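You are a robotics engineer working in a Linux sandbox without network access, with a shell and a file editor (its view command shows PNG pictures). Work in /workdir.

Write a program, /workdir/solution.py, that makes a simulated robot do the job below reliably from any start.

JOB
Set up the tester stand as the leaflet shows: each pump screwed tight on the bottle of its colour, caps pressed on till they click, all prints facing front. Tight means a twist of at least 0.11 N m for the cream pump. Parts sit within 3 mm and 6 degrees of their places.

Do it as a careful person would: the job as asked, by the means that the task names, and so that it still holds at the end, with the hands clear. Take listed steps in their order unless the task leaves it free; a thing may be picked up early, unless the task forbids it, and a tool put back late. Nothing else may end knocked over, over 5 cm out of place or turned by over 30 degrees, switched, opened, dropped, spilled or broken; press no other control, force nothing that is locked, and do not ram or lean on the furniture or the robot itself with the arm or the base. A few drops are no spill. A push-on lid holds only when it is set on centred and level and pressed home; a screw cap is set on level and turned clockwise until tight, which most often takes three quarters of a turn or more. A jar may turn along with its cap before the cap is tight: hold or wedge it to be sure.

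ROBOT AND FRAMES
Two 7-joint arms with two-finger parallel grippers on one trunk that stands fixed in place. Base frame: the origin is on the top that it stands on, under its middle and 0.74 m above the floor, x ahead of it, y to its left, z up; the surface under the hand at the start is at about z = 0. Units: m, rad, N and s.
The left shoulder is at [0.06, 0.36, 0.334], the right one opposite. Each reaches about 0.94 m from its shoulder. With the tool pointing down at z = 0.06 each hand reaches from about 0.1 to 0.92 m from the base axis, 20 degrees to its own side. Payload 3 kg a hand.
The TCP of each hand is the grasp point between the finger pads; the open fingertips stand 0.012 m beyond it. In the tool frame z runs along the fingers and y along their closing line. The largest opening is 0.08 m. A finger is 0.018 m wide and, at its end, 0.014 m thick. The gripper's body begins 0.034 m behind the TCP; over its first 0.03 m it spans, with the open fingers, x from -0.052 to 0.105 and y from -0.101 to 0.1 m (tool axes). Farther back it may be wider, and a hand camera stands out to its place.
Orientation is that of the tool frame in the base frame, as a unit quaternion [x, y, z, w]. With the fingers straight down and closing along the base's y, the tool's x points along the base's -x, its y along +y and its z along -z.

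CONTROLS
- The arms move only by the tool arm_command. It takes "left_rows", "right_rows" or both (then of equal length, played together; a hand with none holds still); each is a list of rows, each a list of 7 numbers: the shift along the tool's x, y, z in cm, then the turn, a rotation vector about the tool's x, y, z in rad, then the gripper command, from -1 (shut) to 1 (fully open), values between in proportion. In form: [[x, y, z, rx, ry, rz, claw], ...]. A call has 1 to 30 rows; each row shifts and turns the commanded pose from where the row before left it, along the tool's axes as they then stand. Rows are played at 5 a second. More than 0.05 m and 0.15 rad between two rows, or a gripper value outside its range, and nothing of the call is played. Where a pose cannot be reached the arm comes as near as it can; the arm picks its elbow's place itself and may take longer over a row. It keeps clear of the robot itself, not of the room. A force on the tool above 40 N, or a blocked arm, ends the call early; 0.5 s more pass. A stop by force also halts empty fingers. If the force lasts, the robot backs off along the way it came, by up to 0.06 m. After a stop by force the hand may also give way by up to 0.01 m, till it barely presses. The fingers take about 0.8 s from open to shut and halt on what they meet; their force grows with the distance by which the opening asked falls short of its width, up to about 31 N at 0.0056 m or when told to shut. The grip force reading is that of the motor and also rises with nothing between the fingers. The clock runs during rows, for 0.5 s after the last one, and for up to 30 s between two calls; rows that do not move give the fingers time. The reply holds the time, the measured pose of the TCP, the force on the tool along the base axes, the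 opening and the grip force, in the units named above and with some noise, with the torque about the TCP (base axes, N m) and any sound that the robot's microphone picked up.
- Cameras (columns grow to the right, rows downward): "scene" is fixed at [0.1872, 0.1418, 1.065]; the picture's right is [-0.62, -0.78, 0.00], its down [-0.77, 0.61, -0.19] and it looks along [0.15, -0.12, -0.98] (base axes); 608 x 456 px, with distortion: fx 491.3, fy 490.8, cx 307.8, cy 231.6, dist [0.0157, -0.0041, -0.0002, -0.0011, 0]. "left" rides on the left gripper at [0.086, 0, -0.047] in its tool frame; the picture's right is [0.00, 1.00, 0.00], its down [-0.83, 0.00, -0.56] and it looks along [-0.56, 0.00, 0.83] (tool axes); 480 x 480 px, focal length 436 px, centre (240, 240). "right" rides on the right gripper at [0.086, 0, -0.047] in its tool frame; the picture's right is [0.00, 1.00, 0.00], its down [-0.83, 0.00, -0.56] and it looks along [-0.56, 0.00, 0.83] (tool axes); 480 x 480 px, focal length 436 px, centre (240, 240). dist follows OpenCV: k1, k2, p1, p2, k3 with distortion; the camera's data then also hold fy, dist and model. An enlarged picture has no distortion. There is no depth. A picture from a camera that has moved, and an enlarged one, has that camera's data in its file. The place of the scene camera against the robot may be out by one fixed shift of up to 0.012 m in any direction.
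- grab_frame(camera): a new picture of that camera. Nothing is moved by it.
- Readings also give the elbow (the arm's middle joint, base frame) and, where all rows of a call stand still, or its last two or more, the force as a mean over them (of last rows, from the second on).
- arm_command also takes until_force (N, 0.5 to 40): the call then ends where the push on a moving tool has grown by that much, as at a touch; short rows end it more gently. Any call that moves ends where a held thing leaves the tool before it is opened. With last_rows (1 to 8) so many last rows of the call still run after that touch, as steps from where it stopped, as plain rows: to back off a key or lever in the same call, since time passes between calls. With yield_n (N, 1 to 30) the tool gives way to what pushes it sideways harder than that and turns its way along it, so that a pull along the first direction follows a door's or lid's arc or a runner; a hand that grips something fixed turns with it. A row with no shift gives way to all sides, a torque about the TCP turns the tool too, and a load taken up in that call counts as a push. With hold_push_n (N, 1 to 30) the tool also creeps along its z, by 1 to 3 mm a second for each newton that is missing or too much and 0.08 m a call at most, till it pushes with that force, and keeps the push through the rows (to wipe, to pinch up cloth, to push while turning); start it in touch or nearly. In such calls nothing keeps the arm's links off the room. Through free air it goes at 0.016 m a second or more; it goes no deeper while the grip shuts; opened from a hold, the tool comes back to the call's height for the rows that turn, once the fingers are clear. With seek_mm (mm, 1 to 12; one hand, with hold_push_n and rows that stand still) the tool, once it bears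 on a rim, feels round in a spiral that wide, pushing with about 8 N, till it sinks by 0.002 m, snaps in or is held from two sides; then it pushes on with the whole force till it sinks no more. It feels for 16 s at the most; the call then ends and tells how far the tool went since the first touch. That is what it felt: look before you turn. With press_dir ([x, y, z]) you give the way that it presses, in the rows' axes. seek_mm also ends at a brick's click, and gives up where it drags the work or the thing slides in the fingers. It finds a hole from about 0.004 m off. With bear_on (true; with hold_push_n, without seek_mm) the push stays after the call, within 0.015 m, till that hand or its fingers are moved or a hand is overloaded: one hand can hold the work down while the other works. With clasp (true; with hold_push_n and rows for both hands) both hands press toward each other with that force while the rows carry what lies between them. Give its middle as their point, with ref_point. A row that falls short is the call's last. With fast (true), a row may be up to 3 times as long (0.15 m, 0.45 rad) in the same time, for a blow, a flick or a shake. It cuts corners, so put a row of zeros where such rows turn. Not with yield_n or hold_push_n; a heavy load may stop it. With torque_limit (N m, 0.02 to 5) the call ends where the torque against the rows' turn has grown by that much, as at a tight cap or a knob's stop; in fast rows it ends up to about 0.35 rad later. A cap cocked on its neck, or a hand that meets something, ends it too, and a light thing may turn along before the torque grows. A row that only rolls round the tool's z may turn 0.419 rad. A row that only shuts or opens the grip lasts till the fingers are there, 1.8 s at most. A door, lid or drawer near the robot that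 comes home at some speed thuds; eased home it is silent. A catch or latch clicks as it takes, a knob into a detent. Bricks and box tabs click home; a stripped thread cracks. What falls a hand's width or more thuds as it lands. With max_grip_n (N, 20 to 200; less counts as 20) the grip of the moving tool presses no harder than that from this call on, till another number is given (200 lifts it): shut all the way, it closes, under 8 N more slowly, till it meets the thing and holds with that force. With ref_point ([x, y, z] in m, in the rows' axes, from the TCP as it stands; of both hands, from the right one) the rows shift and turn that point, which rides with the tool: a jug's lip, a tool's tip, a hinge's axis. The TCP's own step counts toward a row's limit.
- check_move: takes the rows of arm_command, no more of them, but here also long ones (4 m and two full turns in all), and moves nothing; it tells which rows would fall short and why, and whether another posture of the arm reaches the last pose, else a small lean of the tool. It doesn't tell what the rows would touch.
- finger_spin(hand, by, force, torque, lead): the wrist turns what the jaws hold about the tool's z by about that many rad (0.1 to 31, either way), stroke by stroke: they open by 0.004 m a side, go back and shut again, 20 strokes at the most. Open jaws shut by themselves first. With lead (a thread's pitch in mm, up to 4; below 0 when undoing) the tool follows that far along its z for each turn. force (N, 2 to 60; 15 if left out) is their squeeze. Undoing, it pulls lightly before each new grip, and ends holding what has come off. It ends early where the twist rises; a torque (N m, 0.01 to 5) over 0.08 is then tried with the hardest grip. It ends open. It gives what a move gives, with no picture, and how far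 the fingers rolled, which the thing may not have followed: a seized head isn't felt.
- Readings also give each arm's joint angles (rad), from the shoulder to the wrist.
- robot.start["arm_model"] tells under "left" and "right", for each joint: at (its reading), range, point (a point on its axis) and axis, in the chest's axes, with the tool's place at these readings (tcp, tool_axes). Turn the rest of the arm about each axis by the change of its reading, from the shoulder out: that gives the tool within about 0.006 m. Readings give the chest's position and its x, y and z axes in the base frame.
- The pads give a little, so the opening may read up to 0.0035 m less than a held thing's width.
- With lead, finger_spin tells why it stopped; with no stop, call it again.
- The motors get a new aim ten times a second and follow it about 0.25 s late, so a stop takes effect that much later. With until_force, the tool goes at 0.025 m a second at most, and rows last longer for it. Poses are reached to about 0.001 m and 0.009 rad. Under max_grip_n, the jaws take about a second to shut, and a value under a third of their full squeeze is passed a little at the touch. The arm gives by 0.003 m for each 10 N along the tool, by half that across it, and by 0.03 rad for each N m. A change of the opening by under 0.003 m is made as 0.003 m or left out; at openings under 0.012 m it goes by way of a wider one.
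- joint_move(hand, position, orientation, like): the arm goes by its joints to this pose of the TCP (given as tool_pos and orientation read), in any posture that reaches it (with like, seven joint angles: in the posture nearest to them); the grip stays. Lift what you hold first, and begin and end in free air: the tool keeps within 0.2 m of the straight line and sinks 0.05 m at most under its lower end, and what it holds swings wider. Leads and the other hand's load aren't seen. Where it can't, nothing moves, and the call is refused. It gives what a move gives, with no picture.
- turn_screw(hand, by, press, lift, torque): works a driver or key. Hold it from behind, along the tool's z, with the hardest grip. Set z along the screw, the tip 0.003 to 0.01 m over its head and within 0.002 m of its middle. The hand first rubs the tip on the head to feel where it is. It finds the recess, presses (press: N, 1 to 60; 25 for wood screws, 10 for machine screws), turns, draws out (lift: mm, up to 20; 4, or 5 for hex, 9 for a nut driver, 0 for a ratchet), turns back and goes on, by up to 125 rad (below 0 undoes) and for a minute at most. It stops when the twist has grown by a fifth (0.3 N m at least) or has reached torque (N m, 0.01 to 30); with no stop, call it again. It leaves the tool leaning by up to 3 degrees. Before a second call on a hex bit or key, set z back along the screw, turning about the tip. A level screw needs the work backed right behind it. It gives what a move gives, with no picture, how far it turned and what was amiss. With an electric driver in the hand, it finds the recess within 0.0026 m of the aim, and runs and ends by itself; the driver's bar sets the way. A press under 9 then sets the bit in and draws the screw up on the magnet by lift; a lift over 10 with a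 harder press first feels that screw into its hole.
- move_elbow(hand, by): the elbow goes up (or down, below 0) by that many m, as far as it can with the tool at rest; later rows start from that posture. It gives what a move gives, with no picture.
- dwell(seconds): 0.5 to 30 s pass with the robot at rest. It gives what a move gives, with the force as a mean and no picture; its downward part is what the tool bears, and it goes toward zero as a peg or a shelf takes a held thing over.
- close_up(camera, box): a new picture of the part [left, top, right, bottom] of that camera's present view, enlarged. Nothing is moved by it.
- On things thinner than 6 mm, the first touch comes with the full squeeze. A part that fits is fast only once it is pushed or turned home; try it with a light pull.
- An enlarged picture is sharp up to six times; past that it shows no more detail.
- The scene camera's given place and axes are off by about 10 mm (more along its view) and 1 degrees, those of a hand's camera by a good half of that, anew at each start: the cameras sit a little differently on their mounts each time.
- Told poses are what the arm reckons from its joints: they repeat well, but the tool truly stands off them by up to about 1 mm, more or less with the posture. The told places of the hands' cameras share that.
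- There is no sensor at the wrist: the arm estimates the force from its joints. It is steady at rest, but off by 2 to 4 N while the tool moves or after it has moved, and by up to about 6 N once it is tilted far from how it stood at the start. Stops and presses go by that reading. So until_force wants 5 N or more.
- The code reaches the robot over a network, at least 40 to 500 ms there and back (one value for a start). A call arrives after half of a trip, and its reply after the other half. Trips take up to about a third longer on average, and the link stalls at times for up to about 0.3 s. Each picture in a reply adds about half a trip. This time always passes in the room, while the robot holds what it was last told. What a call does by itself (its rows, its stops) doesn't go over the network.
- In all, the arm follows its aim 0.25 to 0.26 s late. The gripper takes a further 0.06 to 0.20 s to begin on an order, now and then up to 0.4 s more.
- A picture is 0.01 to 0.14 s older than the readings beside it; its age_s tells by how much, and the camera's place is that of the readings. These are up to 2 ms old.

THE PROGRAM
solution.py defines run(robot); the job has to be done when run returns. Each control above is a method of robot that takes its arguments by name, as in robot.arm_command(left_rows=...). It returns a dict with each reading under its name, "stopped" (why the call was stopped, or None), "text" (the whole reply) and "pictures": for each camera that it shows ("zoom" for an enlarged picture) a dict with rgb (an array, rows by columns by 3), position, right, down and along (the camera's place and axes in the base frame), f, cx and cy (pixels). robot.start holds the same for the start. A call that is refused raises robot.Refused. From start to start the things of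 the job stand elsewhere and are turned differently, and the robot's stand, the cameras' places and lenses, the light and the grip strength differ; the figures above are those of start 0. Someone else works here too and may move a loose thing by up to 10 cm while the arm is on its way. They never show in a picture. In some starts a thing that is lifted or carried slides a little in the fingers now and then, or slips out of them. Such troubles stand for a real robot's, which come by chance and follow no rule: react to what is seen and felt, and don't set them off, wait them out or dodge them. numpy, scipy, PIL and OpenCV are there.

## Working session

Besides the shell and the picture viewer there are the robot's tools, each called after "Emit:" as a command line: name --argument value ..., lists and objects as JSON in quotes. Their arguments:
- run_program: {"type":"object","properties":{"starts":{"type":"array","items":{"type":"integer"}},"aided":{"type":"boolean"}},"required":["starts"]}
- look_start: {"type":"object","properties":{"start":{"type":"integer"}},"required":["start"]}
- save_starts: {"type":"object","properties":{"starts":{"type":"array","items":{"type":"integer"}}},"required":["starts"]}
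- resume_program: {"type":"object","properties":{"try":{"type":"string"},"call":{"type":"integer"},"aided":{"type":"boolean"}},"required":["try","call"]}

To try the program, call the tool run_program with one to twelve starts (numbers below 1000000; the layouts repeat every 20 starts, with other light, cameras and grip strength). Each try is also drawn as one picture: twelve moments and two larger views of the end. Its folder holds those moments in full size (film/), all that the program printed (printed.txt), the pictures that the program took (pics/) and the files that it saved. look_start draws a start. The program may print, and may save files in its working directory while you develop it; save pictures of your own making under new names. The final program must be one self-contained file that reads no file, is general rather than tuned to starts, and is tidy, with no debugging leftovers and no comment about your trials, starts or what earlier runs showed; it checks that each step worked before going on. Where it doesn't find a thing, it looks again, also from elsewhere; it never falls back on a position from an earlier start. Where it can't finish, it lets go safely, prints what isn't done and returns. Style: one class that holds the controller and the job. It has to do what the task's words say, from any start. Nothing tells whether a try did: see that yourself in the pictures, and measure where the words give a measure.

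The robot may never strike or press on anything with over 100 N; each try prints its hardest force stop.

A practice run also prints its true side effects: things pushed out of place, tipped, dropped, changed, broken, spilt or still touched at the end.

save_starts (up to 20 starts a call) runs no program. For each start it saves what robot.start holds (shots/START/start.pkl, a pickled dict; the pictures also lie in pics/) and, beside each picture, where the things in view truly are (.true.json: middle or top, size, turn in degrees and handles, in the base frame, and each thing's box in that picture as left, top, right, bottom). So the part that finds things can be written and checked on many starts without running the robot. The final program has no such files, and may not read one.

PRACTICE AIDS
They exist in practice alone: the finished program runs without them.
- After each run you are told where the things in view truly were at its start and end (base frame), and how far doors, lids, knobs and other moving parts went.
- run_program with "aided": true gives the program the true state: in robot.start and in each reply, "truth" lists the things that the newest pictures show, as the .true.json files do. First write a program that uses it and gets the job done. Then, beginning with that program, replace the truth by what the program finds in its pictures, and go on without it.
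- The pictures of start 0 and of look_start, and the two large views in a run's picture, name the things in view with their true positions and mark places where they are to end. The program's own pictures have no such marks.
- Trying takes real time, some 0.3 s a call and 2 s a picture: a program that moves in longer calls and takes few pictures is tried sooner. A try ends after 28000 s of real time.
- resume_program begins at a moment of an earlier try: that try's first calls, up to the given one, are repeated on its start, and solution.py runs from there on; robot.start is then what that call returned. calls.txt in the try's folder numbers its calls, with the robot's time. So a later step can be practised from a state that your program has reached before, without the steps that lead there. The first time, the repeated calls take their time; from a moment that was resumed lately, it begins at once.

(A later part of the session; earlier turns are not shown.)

```bash
cd /workdir && cat src/10_head.py src/20_robot.py
```

```text
"""Sets up the hand-cream tester stand in the order of its leaflet.

Every part is found in the hand cameras by fitting a model of its shape, and is
measured again in the fingers before it is set in. Poses are 4 x 4 matrices in
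the base frame. A part's own frame has its origin under its middle, z up and
its print toward -y; the stand's frame has y toward the wall.
"""
from contextlib import contextmanager, suppress
from functools import cache, partial
from itertools import product
from types import SimpleNamespace as Record

import cv2
import numpy as np
from scipy.ndimage import gaussian_filter1d
from scipy.spatial.distance import cdist
from scipy.spatial.transform import Rotation

HANDS = ("left", "right")
COLOURS = ("green", "pink", "orange")  # from the left, as the leaflet shows them
MM = 0.001
DEGREE = np.pi / 180
X, Y, UP = np.eye(3)


def frame(place=(0, 0, 0), turn=(0, 0, 0)):
    """A pose from a place and a rotation vector."""
    pose = np.eye(4)
    pose[:3, :3] = Rotation.from_rotvec(turn).as_matrix()
    pose[:3, 3] = place
    return pose


def shift(x=0.0, y=0.0, z=0.0):
    return frame((x, y, z))


def spin(x=0.0, y=0.0, z=0.0):
    return frame(turn=(x, y, z))


def inverse(pose):
    return np.linalg.inv(pose)


def apply(pose, points):
    return points @ np.swapaxes(pose[..., :3, :3], -1, -2) + pose[..., None, :3, 3]


def turn_of(pose):
    return Rotation.from_matrix(pose[..., :3, :3]).as_rotvec()


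def yaw_of(pose):
    return np.arctan2(pose[1, 0], pose[0, 0])


def tilt_of(pose):
    return np.arccos(np.clip(pose[2, 2], -1, 1))


def upright(pose):
    return pose[2, 2] > 0.8


def upper_side(pose):
    """The one of a pose's six sides that faces upward most."""
    axis = np.eye(3)[abs(pose[2, :3]).argmax()]
    return axis * np.sign(pose[2, :3] @ axis)


def length(vectors):
    return np.linalg.norm(vectors, axis=-1)


def unit(vectors):
    return vectors / (length(vectors)[..., None] + 1e-12)


def ramp(value, low, high):
    return np.clip((value - low) / (high - low), 0, 1)


def raised(rise, step, height):
    """The shift up to a height along a way that rises so, with a step aside at its lower end."""
    return shift(*rise * height + step * ramp(height, 0, 0.03))


def grid(xs, ys, zs, radius=0.0):
    """Balls (x, y, z, radius) on a grid; mm in, m out."""
    return np.array([(*point, radius) for point in product(xs, ys, zs)], float) * MM


def box(half_x, half_y, low, high, x=0.0, y=0.0):
    """The two far corners of a box; mm in, m out."""
    return np.array([(x - half_x, y - half_y, low), (x + half_x, y + half_y, high)]) * MM


def rounded(corners, radius):
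    """Points whose hull is the box with its edges rounded by radius (mm)."""
    ways = unit(np.array([w for w in product((0, 0.5, 1), repeat=3) if max(w) == 1]))
    middle, half = corners.mean(0), (corners[1] - corners[0]) / 2 - radius * MM
    return np.concatenate([middle + np.array(sign) * (half + ways * radius * MM)
                           for sign in product((-1, 1), repeat=3)])


def circle(radius, z, count=32):
    angle = np.linspace(0, 2 * np.pi, count, endpoint=False)
    return np.stack([radius * np.cos(angle), radius * np.sin(angle), np.full(count, z)], 1) * MM


def drum(radius, low, high, bevel=0.0):
    """Points whose hull is an upright cylinder with a bevelled top (mm)."""
    return np.concatenate([circle(radius, low), circle(radius, high - bevel),
                           circle(radius - bevel, high)])


def rim(corners):
    """The top edge of a box, as a loop of points."""
    (x0, y0, _), (x1, y1, z) = corners
    return np.array([(x0, y0, z), (x1, y0, z), (x1, y1, z), (x0, y1, z)])


def strokes(loop, facing, step=5, closed=True):
    """Rows of (point, direction, facing) along a line of points; step in mm."""
    rows = []
    for start, end in zip(loop, np.roll(loop, -1, 0) if closed else loop[1:]):
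        count = max(1, int(length(end - start) / (step * MM)))
        parts = (np.arange(count) + 1) / (count + 1)
        rows += [(start + (end - start) * part, unit(end - start), facing) for part in parts]
    return np.array(rows)


def shape(hulls, boxes, lines=(), rests=(UP,), turns=1, shades=(), patches=None, twins=()):
    """A part's model: convex pieces for its outline, boxes for clearance and hiding, lines that
    show on it, the sides it can have up, how many yaws to try, boxes for what stands on it, the
    pieces that show its colour, if not all do, and the axes of half turns that leave it alike."""
    points = np.concatenate(patches or hulls or boxes)
    extent, centre = np.ptp(points, axis=0), np.mean(boxes[0], 0)
    return Record(hulls=hulls, boxes=np.array(boxes), rests=rests, turns=turns,
                  shades=np.reshape(shades, (-1, 2, 3)), patches=patches or hulls,
                  round=turns == 1 and bool(hulls),
                  lines=np.concatenate(lines) if lines else np.zeros((0, 3, 3)),
                  corners=np.array([corner for part in boxes for corner in product(*part.T)]),
                  twins=[np.eye(4)] + [frame(centre, np.pi * axis) @ shift(*-centre) for axis in twins],
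                  middle=points.min(0) + extent / 2, size=length(extent), area=np.prod(np.sort(extent)[1:]))


def resting(model, up):
    """The pose in which a part has one side up, with its middle over the table's origin."""
    pose = frame(turn=Rotation.align_vectors([UP], [up])[0].as_rotvec())
    x, y, _ = apply(pose, model.middle[None])[0]
    return shift(-x, -y, -apply(pose, model.corners)[:, 2].min()) @ pose


def stand_shape():
    wells = [(x, 0, 24.5, 18.5, 27.6, 21.6, 36) for x in (-85, 0, 85)]
    wells += [(0, -54, 62, 12, 64.6, 14.6, 20), (0, 60, 102, 3.8, 106.6, 8.4, 34)]
    plate = box(135, 75, 0, 12)
    hulls, boxes, lines = [rounded(plate, 2)], [plate, box(158, 12, 0, 8)], []
    for x, y, in_x, in_y, out_x, out_y, top in wells:
        outer = box(out_x, out_y, 12, top, x, y)
        hulls.append(rounded(outer, 0))
        lines += [strokes(rim(outer), UP), strokes(rim(box(in_x, in_y, 12, top, x, y)), UP)]
        for side in (-1, 1):
            boxes.append(box((out_x - in_x) / 2, out_y, 0, top, x + side * (out_x + in_x) / 2, y))
            boxes.append(box(out_x, (out_y - in_y) / 2, 0, top, x, y + side * (out_y + in_y) / 2))
    return shape(hulls, boxes, lines, turns=9)


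def about(axis, angles):
    """Rotation matrices about one axis."""
    angles, cross = np.asarray(angles, float)[..., None, None], np.cross(np.eye(3), axis)
    return np.eye(3) + np.sin(angles) * cross + (1 - np.cos(angles)) * (cross @ cross)


def turned(rotations, vectors):
    return np.einsum("...ij,...j->...i", rotations, vectors)


def undone(rotations):
    return np.swapaxes(rotations, -1, -2)


def angle_about(axis, source, target):
    """The turn about an axis that takes source toward target."""
    return np.arctan2(np.cross(source, target) @ axis,
                      (source * target).sum(-1) - (source @ axis) * (target @ axis))


def two_angles(outer, inner, source, target, sign):
    """The turns about two square axes that take source to target, and whether they exist."""
    first, second = target @ outer, source @ inner
    rest = (source * source).sum(-1) - first ** 2 - second ** 2
    between = (first[..., None] * outer + second[..., None] * inner
               + (sign * np.sqrt(np.maximum(rest, 0)))[..., None] * np.cross(outer, inner))
    return angle_about(outer, between, target), angle_about(inner, source, between), rest >= 0


def pointing(yaw, pitch=0.0):
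    """The tool pointing down, its camera toward yaw + 180 degrees; a pitch above 0
    swings the fingers away from the camera's side."""
    return spin(z=yaw) @ spin(y=np.pi - pitch)


def tip_depth(lean):
    """How far a fingertip's lowest edge lies under the TCP when the hand leans."""
    return 0.012 * np.cos(lean) + 0.009 * np.sin(lean)


def touching(yaw, pitch):
    """The tool pose that puts the lowest edge of the shut fingers on the origin."""
    return pointing(yaw, pitch) @ shift(-0.007 * np.sign(pitch), 0, -tip_depth(0))


ROOM = [box(303, 115, 119, 142, y=318),  # the leaflet's shelf, two walls and a shelving unit
        box(1500, 50, 0, 1500, y=470), box(50, 1500, 0, 1500, x=-1130), box(200, 800, 0, 1500, -940, -1330)]
RACK = [box(90, 35, 0, 8), box(84, 22, 66, 74), box(4, 22, 8, 66, -80), box(4, 22, 8, 66, 80)]
REST = [box(110, 30, 0, 8), box(106.6, 8.4, 8, 32)]
PUMP = [drum(14, 0, 16, 0.5), drum(10, 16, 24, 1), drum(7.4, 24, 40, 1.3)]
SHAPES = {
    "stand": stand_shape(),
    "room": shape([], ROOM),
    "leaflet": shape([], [box(258, 6, 0, 315)]),
    "rest": shape([rounded(part, 0.5) for part in REST], REST, turns=9, shades=[box(100, 2, 32, 188)]),
    "rack": shape([rounded(part, 1) for part in RACK], RACK, turns=9, shades=[box(69, 14, 74, 114)]),
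    "bottle": shape([rounded(box(21.9, 15.9, -0.3, 82.2), 5.2), np.vstack([drum(9.8, 82, 92), circle(9, 95)])],
                    [box(22, 16, 0, 82), box(10, 10, 82, 95)],
                    [strokes(circle(7.5, 95, 24), UP)], (UP, Y, X), 7, twins=[UP]),
    "pump": shape(PUMP + [drum(1.9, -60.5, 0), np.vstack([drum(4, -10, 0), circle(1.9, -16)])],
                  [box(14, 14, 0, 16), box(10, 10, 16, 24), box(7.5, 7.5, 24, 40), box(2, 2, -60, 0)],
                  rests=(X, unit(X - 0.29 * UP)), patches=PUMP),
    "cap": shape([drum(13.5, 0, 29, 1.3)], [box(13.5, 13.5, 0, 29)], rests=(UP, X), twins=[Y],
                 patches=[np.vstack([drum(13.5, 0, 5), drum(13.5, 24, 29, 1.3)])]),
    "block": shape([rounded(box(60, 10, 0, 26), 1)], [box(60, 10, 0, 26)], rests=(UP, Y, X), turns=11,
                   twins=[UP, Y, X]),
    "card": shape([rounded(box(100, 2, 0, 180), 0)], [box(100, 2, 0, 180)], rests=(), turns=2, twins=[UP]),
}
HOLDERS = {"pump": ("rack", [shift(x, 0, 0.074) for x in (-0.055, 0, 0.055)]),
           "card": ("rest", [shift(z=0.008)])}
# What tells a part from its twins: points on its print or its opening, and the way they face.
MARKS = {"bottle": (grid(range(-14, 15, 4), [-16], range(34, 70, 4))[:, :3], -Y),
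         "cap": (np.vstack([circle(11.8, 0), circle(6, 0)]), -UP),
         "block": (grid(range(-46, 47), [-10], (7, 8.5, 10, 14, 15.5, 17))[:, :3], -Y),
         "card": (grid(range(-90, 91, 10), [-2], range(124, 176, 10))[:, :3], -Y)}
LOOSE = (0.03, 0.03, 1e-6, 1e-6, 1e-6, 0.5)  # how far a fit may shift and turn a standing thing
ASKEW = (0.01, 0.01, 0.008, 0.15, 0.15, 0.15)
NEAR = (0.005, 0.005, 1e-6, 1e-6, 1e-6, 0.1)
LEVEL = (0.002, 0.002, 1e-6, 1e-6, 1e-6, 1e-6)
LEANING = (0.001, 0.0003, 1e-6, 0.02, 1e-6, 0.002)
EDGE_ERROR = 0.0003  # how far glints may move all edges of a thing in or out
MOUNT_ERROR, ARM_ERROR = np.repeat([0.007, 0.007], 3), np.repeat([0.0005, 0.001], 3)

# The hand without its fingers, as balls in the tool frame.
HAND = np.concatenate([
    grid((-9, 9), range(-95, 96, 10), [-43], 9), grid((-9, 9), range(-92, 93, 13), [-60], 12),
    grid([0], range(-80, 81, 20), [-88], 25), grid([-38], (-5, 5), (-57, -70), 16),
    grid([60], [0], [-85], 20), grid([0], [0], (-135, -175), 50),
    grid([0], (-78, 72), [-135], 28), grid([92], [0], [-64], 32)])
POLE = np.concatenate([
    grid((-90, -55, -20, 15, 47), [0], [105], 37), grid([0], [0], (20, 55), 57),
    np.linspace((-0.008, 0, 0.1, 0.04), (-0.19, 0, 1.0, 0.04), 18)])
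LEVERS = np.array([0.6, 0.6, 0.4, 0.5, 0.25, 0.3, 0.15])  # how far each joint moves the arm, m per rad
CAMERA_PLACE, CAMERA_PITCH = np.array([0.086, 0, -0.047]), 34 * DEGREE
OPEN, ROUND_COLLAR = 0.08, 0.044  # openings of the fingers


def handling(grips, pitches, clear, hover, spare, rests_at=0, aim=0, ahead=0):
    """How a kind of part is handled (mm, degrees): its grips as (x, height, yaw), how the hand
    may lean, how far it must be lifted, the height over its seat at which it is last measured,
    how far each finger opens there, how far over its seat it first comes to rest, how far down
    it is felt for that, and how far beyond the TCP leaning fingers cross its axis."""
    return Record(grips=grips, pitches=pitches, clear=clear * MM, hover=hover * MM, spare=spare * MM,
                  rests_at=rests_at * MM, aim=aim * MM, ahead=ahead * MM)


HANDLING = {
    "bottle": handling([(0, 72, yaw) for yaw in (0, 90, 180, 270)], (0, 15, 30, 45, 60), 55, 30, 5),
    "pump": handling([(0, 14.5, 0)], (0, 15, 20, 25, 35, 45), 90, 80, 7, rests_at=8, aim=6, ahead=9),
    "cap": handling([(0, 20, 0)], (0, 15, 22, 30, 45, 53), 50, 30, 17, rests_at=1.8, aim=1.4),
    "block": handling([(*grip, yaw) for grip in ((-42.5, 26), (42.5, 26), (0, 26), (0, 16)) for yaw in (0, 180)],
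                      (0, 15, 30, 45), 50, 14, 3),
    "card": handling([(x, 170, yaw) for x in (0, -30, 30, -55, 55, -80, 80) for yaw in (0, 180)],
                     (0, 15), 55, 30, 1.7, aim=-8),
}
HIGH, TALLEST = 0.135, 0.19  # heights that clear all on the table but the card, and the card too
IN_HAND = (0.004, 0.001, 0.004, 0.004, 0.08, 0.004)  # how a held part may slide, in the tool's axes
# The finished bottles leave the hand no room over the price slot, so the block goes in
# leaning on its front edge and tips back when it is let go.
BLOCK_LEAN = shift(y=-0.0082) @ spin(x=20 * DEGREE) @ shift(y=0.01)
PITCH_OF_THREAD, TWIST, STROKE = 3.0, 0.18, 2.3  # mm, N m, rad
STRAIGHT = partial(raised, UP, 0)
TRIES = 12


class Setback(Exception):
    """A step did not work out; it may be tried again."""


class NoWay(Setback):
    """No plan was found; nothing has moved."""


class TesterStandJob:
    """The controller of both arms and the job."""

    def __init__(self, robot):
        self.robot = robot
        self.readings = robot.start
        self.arms = {hand: self.model_arm(hand) for hand in HANDS}
        self.fixtures = np.vstack([POLE] + [np.column_stack([arm.centres, arm.radii + 0.022])[arm.links == 0]
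                                            for arm in self.arms.values()])
        self.mount = {camera: np.eye(4) for camera in (*HANDS, "scene")}
        self.table_colour = {}
        self.random = np.random.default_rng(1)
        self.things = {}
        for kind, colour in (("stand", "slate"), ("room", None), ("leaflet", None), ("rest", "wood"),
                             ("rack", "wood"), ("card", "teal"), ("block", "yellow")):
            self.add_thing(kind, kind, colour)
        for colour in COLOURS:
            self.add_thing(f"{colour} bottle", "bottle", colour)
            self.add_thing(f"{colour} pump", "pump", colour)
        for number in (1, 2, 3):
            self.add_thing(f"cap {number}", "cap", "white")
        self.stand = self.things["stand"]
        self.active, self.clicked = None, False
        self.floor = TALLEST  # the arms keep above it while it is not known where things stand

    def add_thing(self, name, kind, colour):
        self.things[name] = Record(name=name, kind=kind, colour=colour, shape=SHAPES[kind],
                                   pose=None, last_seen=None, seat=None, stage=0, votes=None)
< truncated lines 332-506 >
...ut not where to look for it."""
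        if thing.pose is not None:
            thing.last_seen = self.middle(thing) * [1, 1, 0]
        thing.pose, thing.stage = None, 0

    def tool(self, arm):
        return frame(self.readings[f"{arm.hand}_tool_pos"],
                     Rotation.from_quat(self.readings[f"{arm.hand}_orientation"]).as_rotvec())

    def posture(self, arm):
        return np.array(self.readings[f"{arm.hand}_joint angles"])

    def width(self, arm):
        return self.readings[f"{arm.hand}_gripper_width"]

    def play(self, arm, steps, **options):
        """Plays rows of a shift (m) and a turn, in the tool's axes."""
        claw = float(np.clip(2 * arm.opening / OPEN - 1, -1, 1))
        rows = [[*map(float, np.multiply(step, [100] * 3 + [1] * 3)), claw] for step in steps]
        for first in range(0, len(rows), 30):
            reply = self.call("arm_command", **{f"{arm.hand}_rows": rows[first:first + 30]}, **options)
            if reply["stopped"]:
                break
        return reply

    def steps_to(self, arm, pose, stride):
        start = self.tool(arm)
        way, turn = pose[:3, 3] - start[:3, 3], turn_of(inverse(start) @ pose)
        count = int(max(length(way) / stride, length(turn) / 0.12)) + 1
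        return [np.append(way @ (start @ spin(*turn * index / count))[:3, :3], turn) / count
                for index in range(count)]

    def glide(self, arm, pose, stride=0.02, touch=None):
        """Moves the tool in a straight line; with touch, till it meets that force.
        Tells whether it was stopped."""
        options = {"until_force": touch} if touch else {}
        return bool(self.play(arm, self.steps_to(arm, pose, stride) + [np.zeros(6)], **options)["stopped"])

    def blocked(self, arm, pose, force=7):
        """Moves slowly to a pose, and tells whether something is in the way. The force is only
        an estimate, so a stop counts once it comes twice at the same place."""
        for tries in range(4):
            before = self.tool(arm)
            if not self.glide(arm, pose, 0.005, touch=force):
                return False
            if tries and length((self.tool(arm) - before)[:3, 3]) < 0.003:
                break
        return True

    def settle(self, arm, pose, point=np.zeros(3)):
        """Moves to a pose close by, till a point of the tool frame is right where it belongs."""
        for tries in range(4):
            miss = length(apply(pose, point[None]) - apply(self.tool(arm), point[None]))[0]
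            if miss < (0.0006 if tries < 3 else 0.003):
                return
            self.glide(arm, pose)
        arm.shunned.append(self.posture(arm))
        raise Setback(f"the {arm.hand} arm falls {miss / MM:.0f} mm short of its aim")

    def set_fingers(self, arm, opening):
        arm.opening = opening
        self.play(arm, [np.zeros(6)])

    def rise(self, arm, height):
        self.glide(arm, shift(z=height) @ self.tool(arm))

    # Planning

    def strain(self, arm, postures):
        """How awkward postures are: near their limits, twisted, leaning far back, far from the
        present one, or like one that led to trouble."""
        room = np.minimum(postures - arm.limits[:, 0], arm.limits[:, 1] - postures)
        return (1.5 * np.exp(-room / 0.15).sum(-1) + 0.25 * postures[:, 2] ** 2 + 0.15 * postures[:, 4] ** 2
                + 5 * np.maximum(-1.15 - postures[:, 1], 0) + 0.15 * abs(postures - self.posture(arm)) @ [1, 1, 1, 1, 1, 1, 0.4]
                + sum(4 * np.exp(-length(postures - other) ** 2) for other in arm.shunned))

    def best_posture(self, arm, poses, carried, skip=(), partner=None, extra=None):
        """The least awkward posture at the first pose from which the arm follows the others
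        clear of everything, as (cost, posture). extra adds to the cost of postures."""
        tracks = []
        for pose in poses:
            postures = self.postures_for(arm, pose)
            if not len(postures):
                return None
            if tracks:
                apart = cdist(tracks[-1], postures)
                keep = apart.min(1) < 0.65
                tracks = [track[keep] for track in tracks]
                postures = postures[apart.argmin(1)[keep]]
            tracks.append(postures)
        costs = np.mean([self.strain(arm, track) for track in tracks], 0) + (extra(tracks[0]) if extra else 0)
        costs += 4 * np.maximum(length(np.diff(tracks, axis=0)) - 0.2, 0).sum(0)
        order = np.argsort(costs)
        for batch in (order[:16:2], order[16::4][:24]):
            if not len(batch):
                break
            gaps = self.clearance(arm, tracks[0][batch], carried, skip, partner)
            fits = gaps > 0.008
            total = costs[batch] + 30 * np.maximum(0.03 - gaps, 0)
            for track in tracks[1:]:
                gaps = self.clearance(arm, track[batch], self.hand_balls(OPEN)[-5:-1], skip, partner)
                fits &= gaps > 0.002
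                total += 30 * np.maximum(0.02 - gaps, 0)
            if fits.any():
                best = np.where(fits, total, np.inf).argmin()
                return total[best], tracks[0][batch[best]]
        return None

    def passable(self, arm, ends, margin):
        """A test for postures on a route: they keep a margin, which tapers to what the route's
        ends have, and hold a bottle about as upright as those do."""
        carried = self.carried_by(arm)
        margins = self.clearance(arm, ends, carried)

        def lean(postures):
            bottle = arm.load and arm.load.kind == "bottle"
            return (self.tool_at(arm, postures) @ inverse(arm.grasp))[:, 2, 2] if bottle else np.ones(len(postures))

        def test(postures):
            need = np.minimum(margin, (margins + 3 * margin * abs(postures[:, None] - ends) @ LEVERS).min(1))
            return (self.clearance(arm, postures, carried) > need - 0.003) & (lean(postures) > lean(ends).min() - 0.25)

        return test

    @staticmethod
    def advance(arm, start, goal, passable):
        """The posture up to which a move by the joints gets on its way to the goal."""
        line = np.linspace(start, goal, int(abs(goal - start) @ LEVERS / 0.03) + 3)
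        for first in range(1, len(line), 12):
            blocked = np.flatnonzero(~passable(line[first:first + 12]))
            if len(blocked):
                goal = line[max(0, first + blocked[0] - 3)]
                break
        legs = np.array([(start, goal), (goal, start)])
        return start if any(length(legs - leg).max(1).min() < 0.4 for leg in arm.refused) else goal

    def waypoints(self, arm, start, goal, scatter):
        """Postures to steer for between two others: likely ones, then scattered ones. These do
        not lean far back, as the robot would then pick another place for the elbow."""
        found = arm.visited[-12:]
        for end in (start, goal):
            pose = self.tool_at(arm, end)
            inward = unit((arm.base - pose[:3, 3]) * [1, 1, 0])
            for up, back in ((0.07, 0), (0.16, 0), (0.1, 0.12), (0.1, -0.12), (0.28, 0)):
                postures = self.postures_for(arm, shift(*up * UP + back * inward) @ pose)
                if len(postures):
                    found.append(postures[length(postures - end).argmin()])
        for blend in np.linspace(start, goal, 5):
            for shoulder, elbow in ((-0.3, 2.2), (-0.7, 2.4), (-1.2, 2.3), (0.0, 1.7)):
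                found.append([blend[0] + blend[2], shoulder, 0, elbow, 0, np.pi - elbow - shoulder, blend[6]])
        found = np.array(sorted(found, key=lambda posture: length(posture - start) + length(posture - goal)))
        strays = found[self.random.integers(len(found), size=scatter)] + self.random.normal(0, 0.6, (scatter, 7))
        strays[:, 1] = np.clip(strays[:, 1], -0.85, 1.1)
        return np.clip(np.vstack([goal, found, strays]), *arm.easy_limits.T)

    def way_out(self, arm, end, passable):
        """Branches of short moves that lead from a route's end toward more room."""
        branches = [[end]]
        for _ in range(6):
            tip = branches[-1][-1]
            near = np.clip(tip + self.random.normal(0, 0.04 / LEVERS, (40, 7)), *arm.easy_limits.T)
            gaps = self.clearance(arm, np.vstack([tip, near]), self.carried_by(arm))
            best = near[gaps[1:].argmax()]
            if gaps[0] < min(0.04, gaps.max()) and self.advance(arm, tip, best, passable) is best:
                branches.append(branches[-1] + [best])
            if gaps[0] > 0.04:
                break
        return branches

    def effort(self, arm, path):
        """The length of a path of postures; a load counts for more the higher it is carried."""
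        postures = np.linspace(path[:-1], path[1:], 7, axis=1).reshape(-1, 7)
        places = self.tool_at(arm, postures)[:, :3, 3]
        risk = bool(arm.load) * (1 + np.maximum(places[1:, 2] - places[[0, -1], 2].max(), 0) / 0.05)
        return length(np.diff(places, axis=0)) @ risk + 0.3 * (abs(np.diff(path, axis=0)) @ LEVERS + 0.1).sum()

    def shortened(self, arm, path, passable):
        """A path without the corners that it does not need; with a load, the others are drawn in."""
        path = list(path)
        for turn in range(25 if arm.load else 1):
            index = 1
            while index < len(path) - 1:
                before, corner, after = path[index - 1:index + 2]
                nearer = corner + self.random.random((8, 7)) ** 3 * ((before + after) / 2 - corner)
                nearer = np.clip(nearer + self.random.normal(0, 0.02 / LEVERS, (8, 7)), *arm.easy_limits.T)
                options = [[before, after]] + [[before, other, after] for other in (nearer if turn else ())]
                efforts = [self.effort(arm, option) for option in (*options, [before, corner, after])]
                for option in (options[k] for k in np.argsort(efforts)[:4] if efforts[k] < efforts[-1]):
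                    if all(self.advance(arm, *leg, passable) is leg[1] for leg in zip(option, option[1:])):
                        path[index - 1:index + 2] = option
                        break
                index += path[index] is not after
        return path

    def route(self, arm, goal):
        """Postures that lead to the goal clear of everything. Two trees of moves grow from its
        ends till they meet; with a load, the best of a few such meetings is taken."""
        start, paths = self.posture(arm), []
        for margin, scatter in ((0.025, 80), (0.014, 200), (0.008, 500)):
            passable = self.passable(arm, np.array([start, goal]), margin)
            if self.advance(arm, start, goal, passable) is goal:
                return [goal]
            trees = [self.way_out(arm, end, passable) for end in (start, goal)]
            for count, target in enumerate(self.waypoints(arm, start, goal, scatter)):
                branches = {}
                for side in (count % 2, 1 - count % 2):
                    nearest = min(trees[side], key=lambda branch: abs(branch[-1] - target) @ LEVERS)
                    aim, target = target, self.advance(arm, nearest[-1], target, passable)
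                    branches[side] = nearest + [target]
                    if length(target - nearest[-1]) > 0.1:
                        trees[side].append(branches[side])
                if target is aim:
                    paths.append(self.shortened(arm, branches[0][:-1] + branches[1][::-1], passable))
                    if not arm.load or len(paths) % 3 == 0:
                        break
            best = min(paths, key=partial(self.effort, arm), default=None)
            if best and (not arm.load or margin < 0.02 or self.effort(arm, best) < 1 + self.effort(arm, [start, goal])):
                return best[1:]
        arm.shunned.append(goal)
        raise NoWay(f"the {arm.hand} arm finds no clear way")

    def swing(self, arm, goal, depth=0):
        """One leg of a route, in pieces that stay near a straight line; tells whether the robot
        took it as asked. With a load, a piece that it refuses may still pass in halves."""
        start = self.posture(arm)
        poses = self.tool_at(arm, np.linspace(start, goal, 9))
        places = poses[:, :3, 3]
        if depth > 2 or (length(places - np.linspace(places[0], places[-1], 9)).max() < 0.15
                         and places[:, 2].min() > min(places[[0, -1], 2]) - 0.035):
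            try:
                reply = self.call("joint_move", hand=arm.hand, position=places[-1].tolist(),
                                  orientation=Rotation.from_matrix(poses[-1, :3, :3]).as_quat().tolist(),
                                  like=goal.tolist())
                if reply["stopped"]:
                    arm.refused.append(np.array([start, goal]))
                    raise Setback(f"the {arm.hand} arm was stopped on its way: {reply['stopped']}")
                asked, reached = self.arm_balls(arm, np.array([goal, self.posture(arm)]), HAND)[0]
                return length(asked - reached).max() < 0.05
            except self.robot.Refused:
                if depth > 2 or not arm.load:
                    return False
        return self.swing(arm, (start + goal) / 2, depth + 1) and self.swing(arm, goal, depth + 1)

    def travel(self, arm, goal):
        """Brings an arm to a posture, by another route where a leg is refused."""
        for _ in range(4):
            for posture in self.route(arm, goal) if abs(goal - self.posture(arm)).max() > 0.02 else ():
                arm.above = None
                arm.visited.append(self.posture(arm))
                if not self.swing(arm, posture):
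                    arm.refused.append(np.array([self.posture(arm), posture]))
                    break
            else:
                arm.above = self.tool(arm)
                return
        arm.shunned.append(goal)
        raise NoWay(f"the {arm.hand} arm's moves are refused")

    def parking(self, arm):
        """A posture out of the other arm's way: swung out to its own side, or else folded."""
        if arm.park is None:
            bends = [(swing, -0.55, 2.4) for swing in (-1.6, -2.0, -1.2)]
            bends += [(swing, -1.15, 2.35) for swing in (0, 0.3, -1.6, -0.8)]
            postures = np.array([(swing, shoulder, 0, elbow, 0, np.pi - elbow - shoulder, 0)
                                 for swing, shoulder, elbow in bends])
            gaps = self.clearance(arm, postures, self.hand_balls(OPEN), partner=postures[0])
            arm.park = postures[np.minimum(gaps, 0.045).argmax()]
        return arm.park

    def take_turn(self, arm, posture):
        """Gets the other arm out of the way and brings this one to a posture."""
        other, self.active = self.other(arm), arm
        if not other.load and abs(self.parking(other) - self.posture(other)).max() > 0.15:
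            self.travel(other, self.parking(other))
        self.travel(arm, posture)
```

```bash
cd /workdir && sed -n 38,216p src/20_robot.py
```

```text
                                   pose=None, last_seen=None, seat=None, stage=0, votes=None)

    # The arms' geometry

    def model_arm(self, hand):
        """An arm's joints at the start, and balls round its links with 15 mm to spare."""
        start = self.robot.start
        model = start["arm_model"][hand]
        chest = shift(*start["chest position"])
        points, axes = apply(chest, np.array(model["point"])), unit(np.array(model["axis"]))
        tool = chest @ frame(model["tcp"], turn_of(np.array(model["tool_axes"]).T))
        shoulder, _, upper, elbow, wrist, _, flange = points
        back, up = unit(axes[4] * (axes[4] @ (elbow - wrist))), -tool[:3, 2]
        bulge = unit(np.cross(up, flange - wrist)) * -np.sign(shoulder[1])
        balls = [(0, shoulder * [1, 1, z], 0.072) for z in (0.25, 0.45, 0.68)]
        balls += [(0, shoulder * [1, 1, 0] - [back_by, 0, -0.01], 0.09) for back_by in (0.015, 0.07)]
        balls += [(1, shoulder + axes[1] * side, 0.07) for side in (-0.06, 0.06)]
        balls += [(2, shoulder + (upper - shoulder) * part, 0.062) for part in (0.3, 0.55, 0.8)]
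        balls += [(3, elbow + axes[3] * side, 0.062) for side in (-0.055, 0.055)]
        balls += [(4, wrist + back * way, 0.062) for way in (0.3, 0.23)]
        balls += [(5, wrist + back * way + bulge * out, 0.045)
                  for way, out in ((0.17, 0.04), (0.115, 0.07), (0.06, 0.08), (0, 0.08))]
        balls += [(6, wrist + bulge * 0.01, 0.058)]
        balls += [(6, flange + up * way, 0.05) for way in (0.1, 0.145)]
        return Record(hand=hand, zero=np.array(model["at"]), limits=np.array(model["range"]),
                      easy_limits=np.array(model["range"]) + [0.12, -0.12],
                      points=points, axes=axes, tool=tool, base=shoulder * [1, 1, 0],
                      links=np.array([ball[0] for ball in balls]),
                      centres=np.array([ball[1] for ball in balls]),
                      radii=np.array([ball[2] for ball in balls]) + 0.015,
                      opening=OPEN, load=None, grasp=None, firm_grasp=None, held_width=0.0, park=None,
                      above=None, origin=None, visited=[], shunned=[], refused=[])

    @staticmethod
    def link_poses(arm, postures):
        """How each link has moved since the start."""
        poses = [np.broadcast_to(np.eye(4), postures.shape[:-1] + (4, 4))]
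        for point, axis, angles in zip(arm.points, arm.axes, np.moveaxis(postures - arm.zero, -1, 0)):
            joint = poses[0].copy()
            joint[..., :3, :3] = about(axis, angles)
            joint[..., :3, 3] = point - joint[..., :3, :3] @ point
            poses.append(poses[-1] @ joint)
        return np.stack(poses, -3)

    def tool_at(self, arm, postures):
        return self.link_poses(arm, postures)[..., 7, :, :] @ arm.tool

    @staticmethod
    def postures_for(arm, pose):
        """The postures that reach a tool pose, for many angles of the last joint."""
        axes, points = arm.axes, arm.points
        last = np.arange(*arm.limits[6], 0.04) - arm.zero[6]
        whole, back = pose[:3, :3] @ arm.tool[:3, :3].T, about(axes[6], -last)
        turn = whole @ back
        offset = turned(whole, points[6] - back @ points[6] - arm.tool[:3, 3]) + pose[:3, 3]
        span = length(turn @ points[4] + offset - points[0])
        fore, upper = points[4] - points[3], points[0] - points[3]
        cosine = (fore @ fore + upper @ upper - span ** 2) / (2 * length(fore) * length(upper))
        shoulder = turned(undone(turn), points[0] - offset) - points[4]
        middle, found = arm.limits.mean(1), []
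        for elbow_sign, wrist_sign in product((1, -1), repeat=2):
            bend = angle_about(axes[3], fore, upper) + elbow_sign * np.arccos(np.clip(cosine, -1, 1))
            elbow = about(axes[3], bend)
            *wrist, exists = two_angles(axes[4], axes[5], shoulder,
                                        turned(undone(elbow), upper) - fore, wrist_sign)
            rest = turn @ undone(elbow @ about(axes[4], wrist[0]) @ about(axes[5], wrist[1]))
            for sign in (1, -1):
                *swing, _ = two_angles(axes[0], axes[1], axes[2], rest @ axes[2], sign)
                twist = undone(about(axes[0], swing[0]) @ about(axes[1], swing[1])) @ rest
                angles = [*swing, angle_about(axes[2], axes[1], twist @ axes[1]), bend, *wrist, last]
                postures = (np.stack(angles, -1) + arm.zero - middle + np.pi) % (2 * np.pi) - np.pi + middle
                inside = (postures > arm.limits[:, 0] + 0.115) & (postures < arm.limits[:, 1] - 0.115)
                found.append(postures[exists & (abs(cosine) < 0.985) & inside.all(1)])
        return np.concatenate(found)

    @staticmethod
    def hand_balls(opening, load=None, grasp=None):
        """Balls round the fingers, the hand and its load, in the tool frame."""
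        half = opening / MM / 2
        parts = [grid(xs, (-half - out, half + out), zs, radius) for xs, out, zs, radius in (
            ((-3, 3), 6, (6, -2), 6), ([0], 9.5, [-12], 9.5), ((0,), 14, [-25], 13))] + [HAND]
        for low, high in load.shape.boxes / MM if load else ():
            radius = max(6, min(high - low) / 2)
            balls = grid(*(np.linspace(a + radius * 0.7, b - radius * 0.7, int((b - a) / radius / 2.5) + 2)
                           for a, b in zip(low, high)), radius)
            balls[:, :2] *= 0.6 if load.shape.round else 1
            parts.append(np.column_stack([apply(inverse(grasp), balls[:, :3]), balls[:, 3]]))
        return np.concatenate(parts)

    def arm_balls(self, arm, postures, carried):
        """Centres and radii of an arm's balls and of those that its tool carries."""
        links = self.link_poses(arm, postures)
        own = links[..., arm.links, :, :]
        centres = np.concatenate([turned(own[..., :3, :3], arm.centres) + own[..., :3, 3],
                                  apply(links[..., 7, :, :] @ arm.tool, carried[:, :3])], -2)
        return centres, np.append(arm.radii, carried[:, 3])

    def carried_by(self, arm):
        return self.hand_balls(self.width(arm), arm.load, arm.grasp)

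    def other(self, arm):
        return self.arms[HANDS[1 - HANDS.index(arm.hand)]]

    # Clearance

    def room_gaps(self, centres, radii, skip=(), floor=-1.0, within=0.06):
        """How far each ball stays off the things and above a floor; at most within."""
        points = centres.reshape(-1, 3)
        radii = np.broadcast_to(radii, centres.shape[:-1]).ravel()
        gaps = np.minimum(points[:, 2] - radii - floor, within)
        held = [arm.load for arm in self.arms.values()]
        for thing in self.things.values():
            if thing.pose is None or any(thing is spared for spared in (*skip, *held)):
                continue
            local, boxes = (points - thing.pose[:3, 3]) @ thing.pose[:3, :3], thing.shape.boxes
            if thing.shape.round:
                local = np.column_stack([length(local[:, :2]), 0 * radii, local[:, 2]])
            outside = np.maximum(boxes[:, 0].min(0) - local, local - boxes[:, 1].max(0)).max(1)
            near = np.flatnonzero(outside - radii < within)
            local = local[near, None]
            apart = length(np.maximum(np.maximum(boxes[:, 0] - local, local - boxes[:, 1]), 0))
            gaps[near] = np.minimum(gaps[near], apart.min(1, initial=1) - radii[near])
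        return gaps.reshape(centres.shape[:-1])

    def hand_gaps(self, poses, carried, skip=()):
        """The least gaps of the hand in some poses: to the room, and to the zone round the
        robot's fixed parts in which the arm tends to hold back."""
        centres = apply(poses, carried[:, :3])
        apart = (cdist(centres.reshape(-1, 3), self.fixtures[:, :3]) - self.fixtures[:, 3]).min(1)
        return (self.room_gaps(centres, carried[:, 3], skip, self.floor).min(),
                (apart.reshape(len(poses), -1) - carried[:, 3]).min())

    def clearance(self, arm, postures, carried, skip=(), partner=None):
        """The least gap of each posture to the room and the robot. partner is the other
        arm's posture, if not its present one."""
        other = self.other(arm)
        centres, radii = self.arm_balls(arm, postures, carried)
        links = np.append(arm.links, np.full(len(carried), 7))
        moving, outer, inner = links >= 2, links >= 5, links <= 2
        moved = centres[:, moving]
        gaps = self.room_gaps(moved, radii[moving], skip, self.floor).min(1)
        fixed, sizes = self.arm_balls(other, self.posture(other) if partner is None else partner,
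                                      self.carried_by(other))
        fixed = np.vstack([fixed, POLE[:, :3], self.robot.start["pictures"]["scene"]["position"]])
        sizes = np.concatenate([sizes + 0.007, POLE[:, 3], [0.06]])
        points = moved.reshape(-1, 3)
        near = (np.maximum(points.min(0) - fixed, fixed - points.max(0)).max(1) - sizes) < 0.13
        apart = (cdist(points, fixed[near]) - sizes[near]).min(1, initial=1)
        gaps = np.minimum(gaps, (apart.reshape(len(postures), -1) - radii[moving]).min(1))
        for first, second, spare in ((outer, inner, 0.01), (links == 7, (links == 4) | (links == 3), 0.0)):
            apart = length(centres[:, first, None] - centres[:, None, second])
            gaps = np.minimum(gaps, (apart - radii[first, None] - radii[second]).min((1, 2)) + spare)
        return gaps

    # Readings and plain moves

    def call(self, control, **arguments):
        """Calls the robot, and keeps track of what the hands hold."""
        reply = getattr(self.robot, control)(**arguments)
        if "left_tool_pos" in reply:
            self.readings = reply
        self.clicked |= "snap" in (reply.get("heard") or "")
        for arm in self.arms.values():
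            if arm.load:
                thing = arm.load
                thing.pose = self.tool(arm) @ inverse(arm.grasp)
                if "left the tool" in (reply.get("stopped") or "") or self.width(arm) < 0.9 * arm.held_width - 0.002:
                    arm.load = None
                    self.lose(thing)
                    raise Setback(f"the {thing.name} slipped out of the fingers")
        if "passed its limit" in (reply.get("stopped") or ""):
            raise Setback("a hand met something hard")
        return reply

    def lose(self, thing):
        """Forgets a thing's pose, but not where to look for it."""
        if thing.pose is not None:
            thing.last_seen = self.middle(thing) * [1, 1, 0]
        thing.pose, thing.stage = None, 0
```

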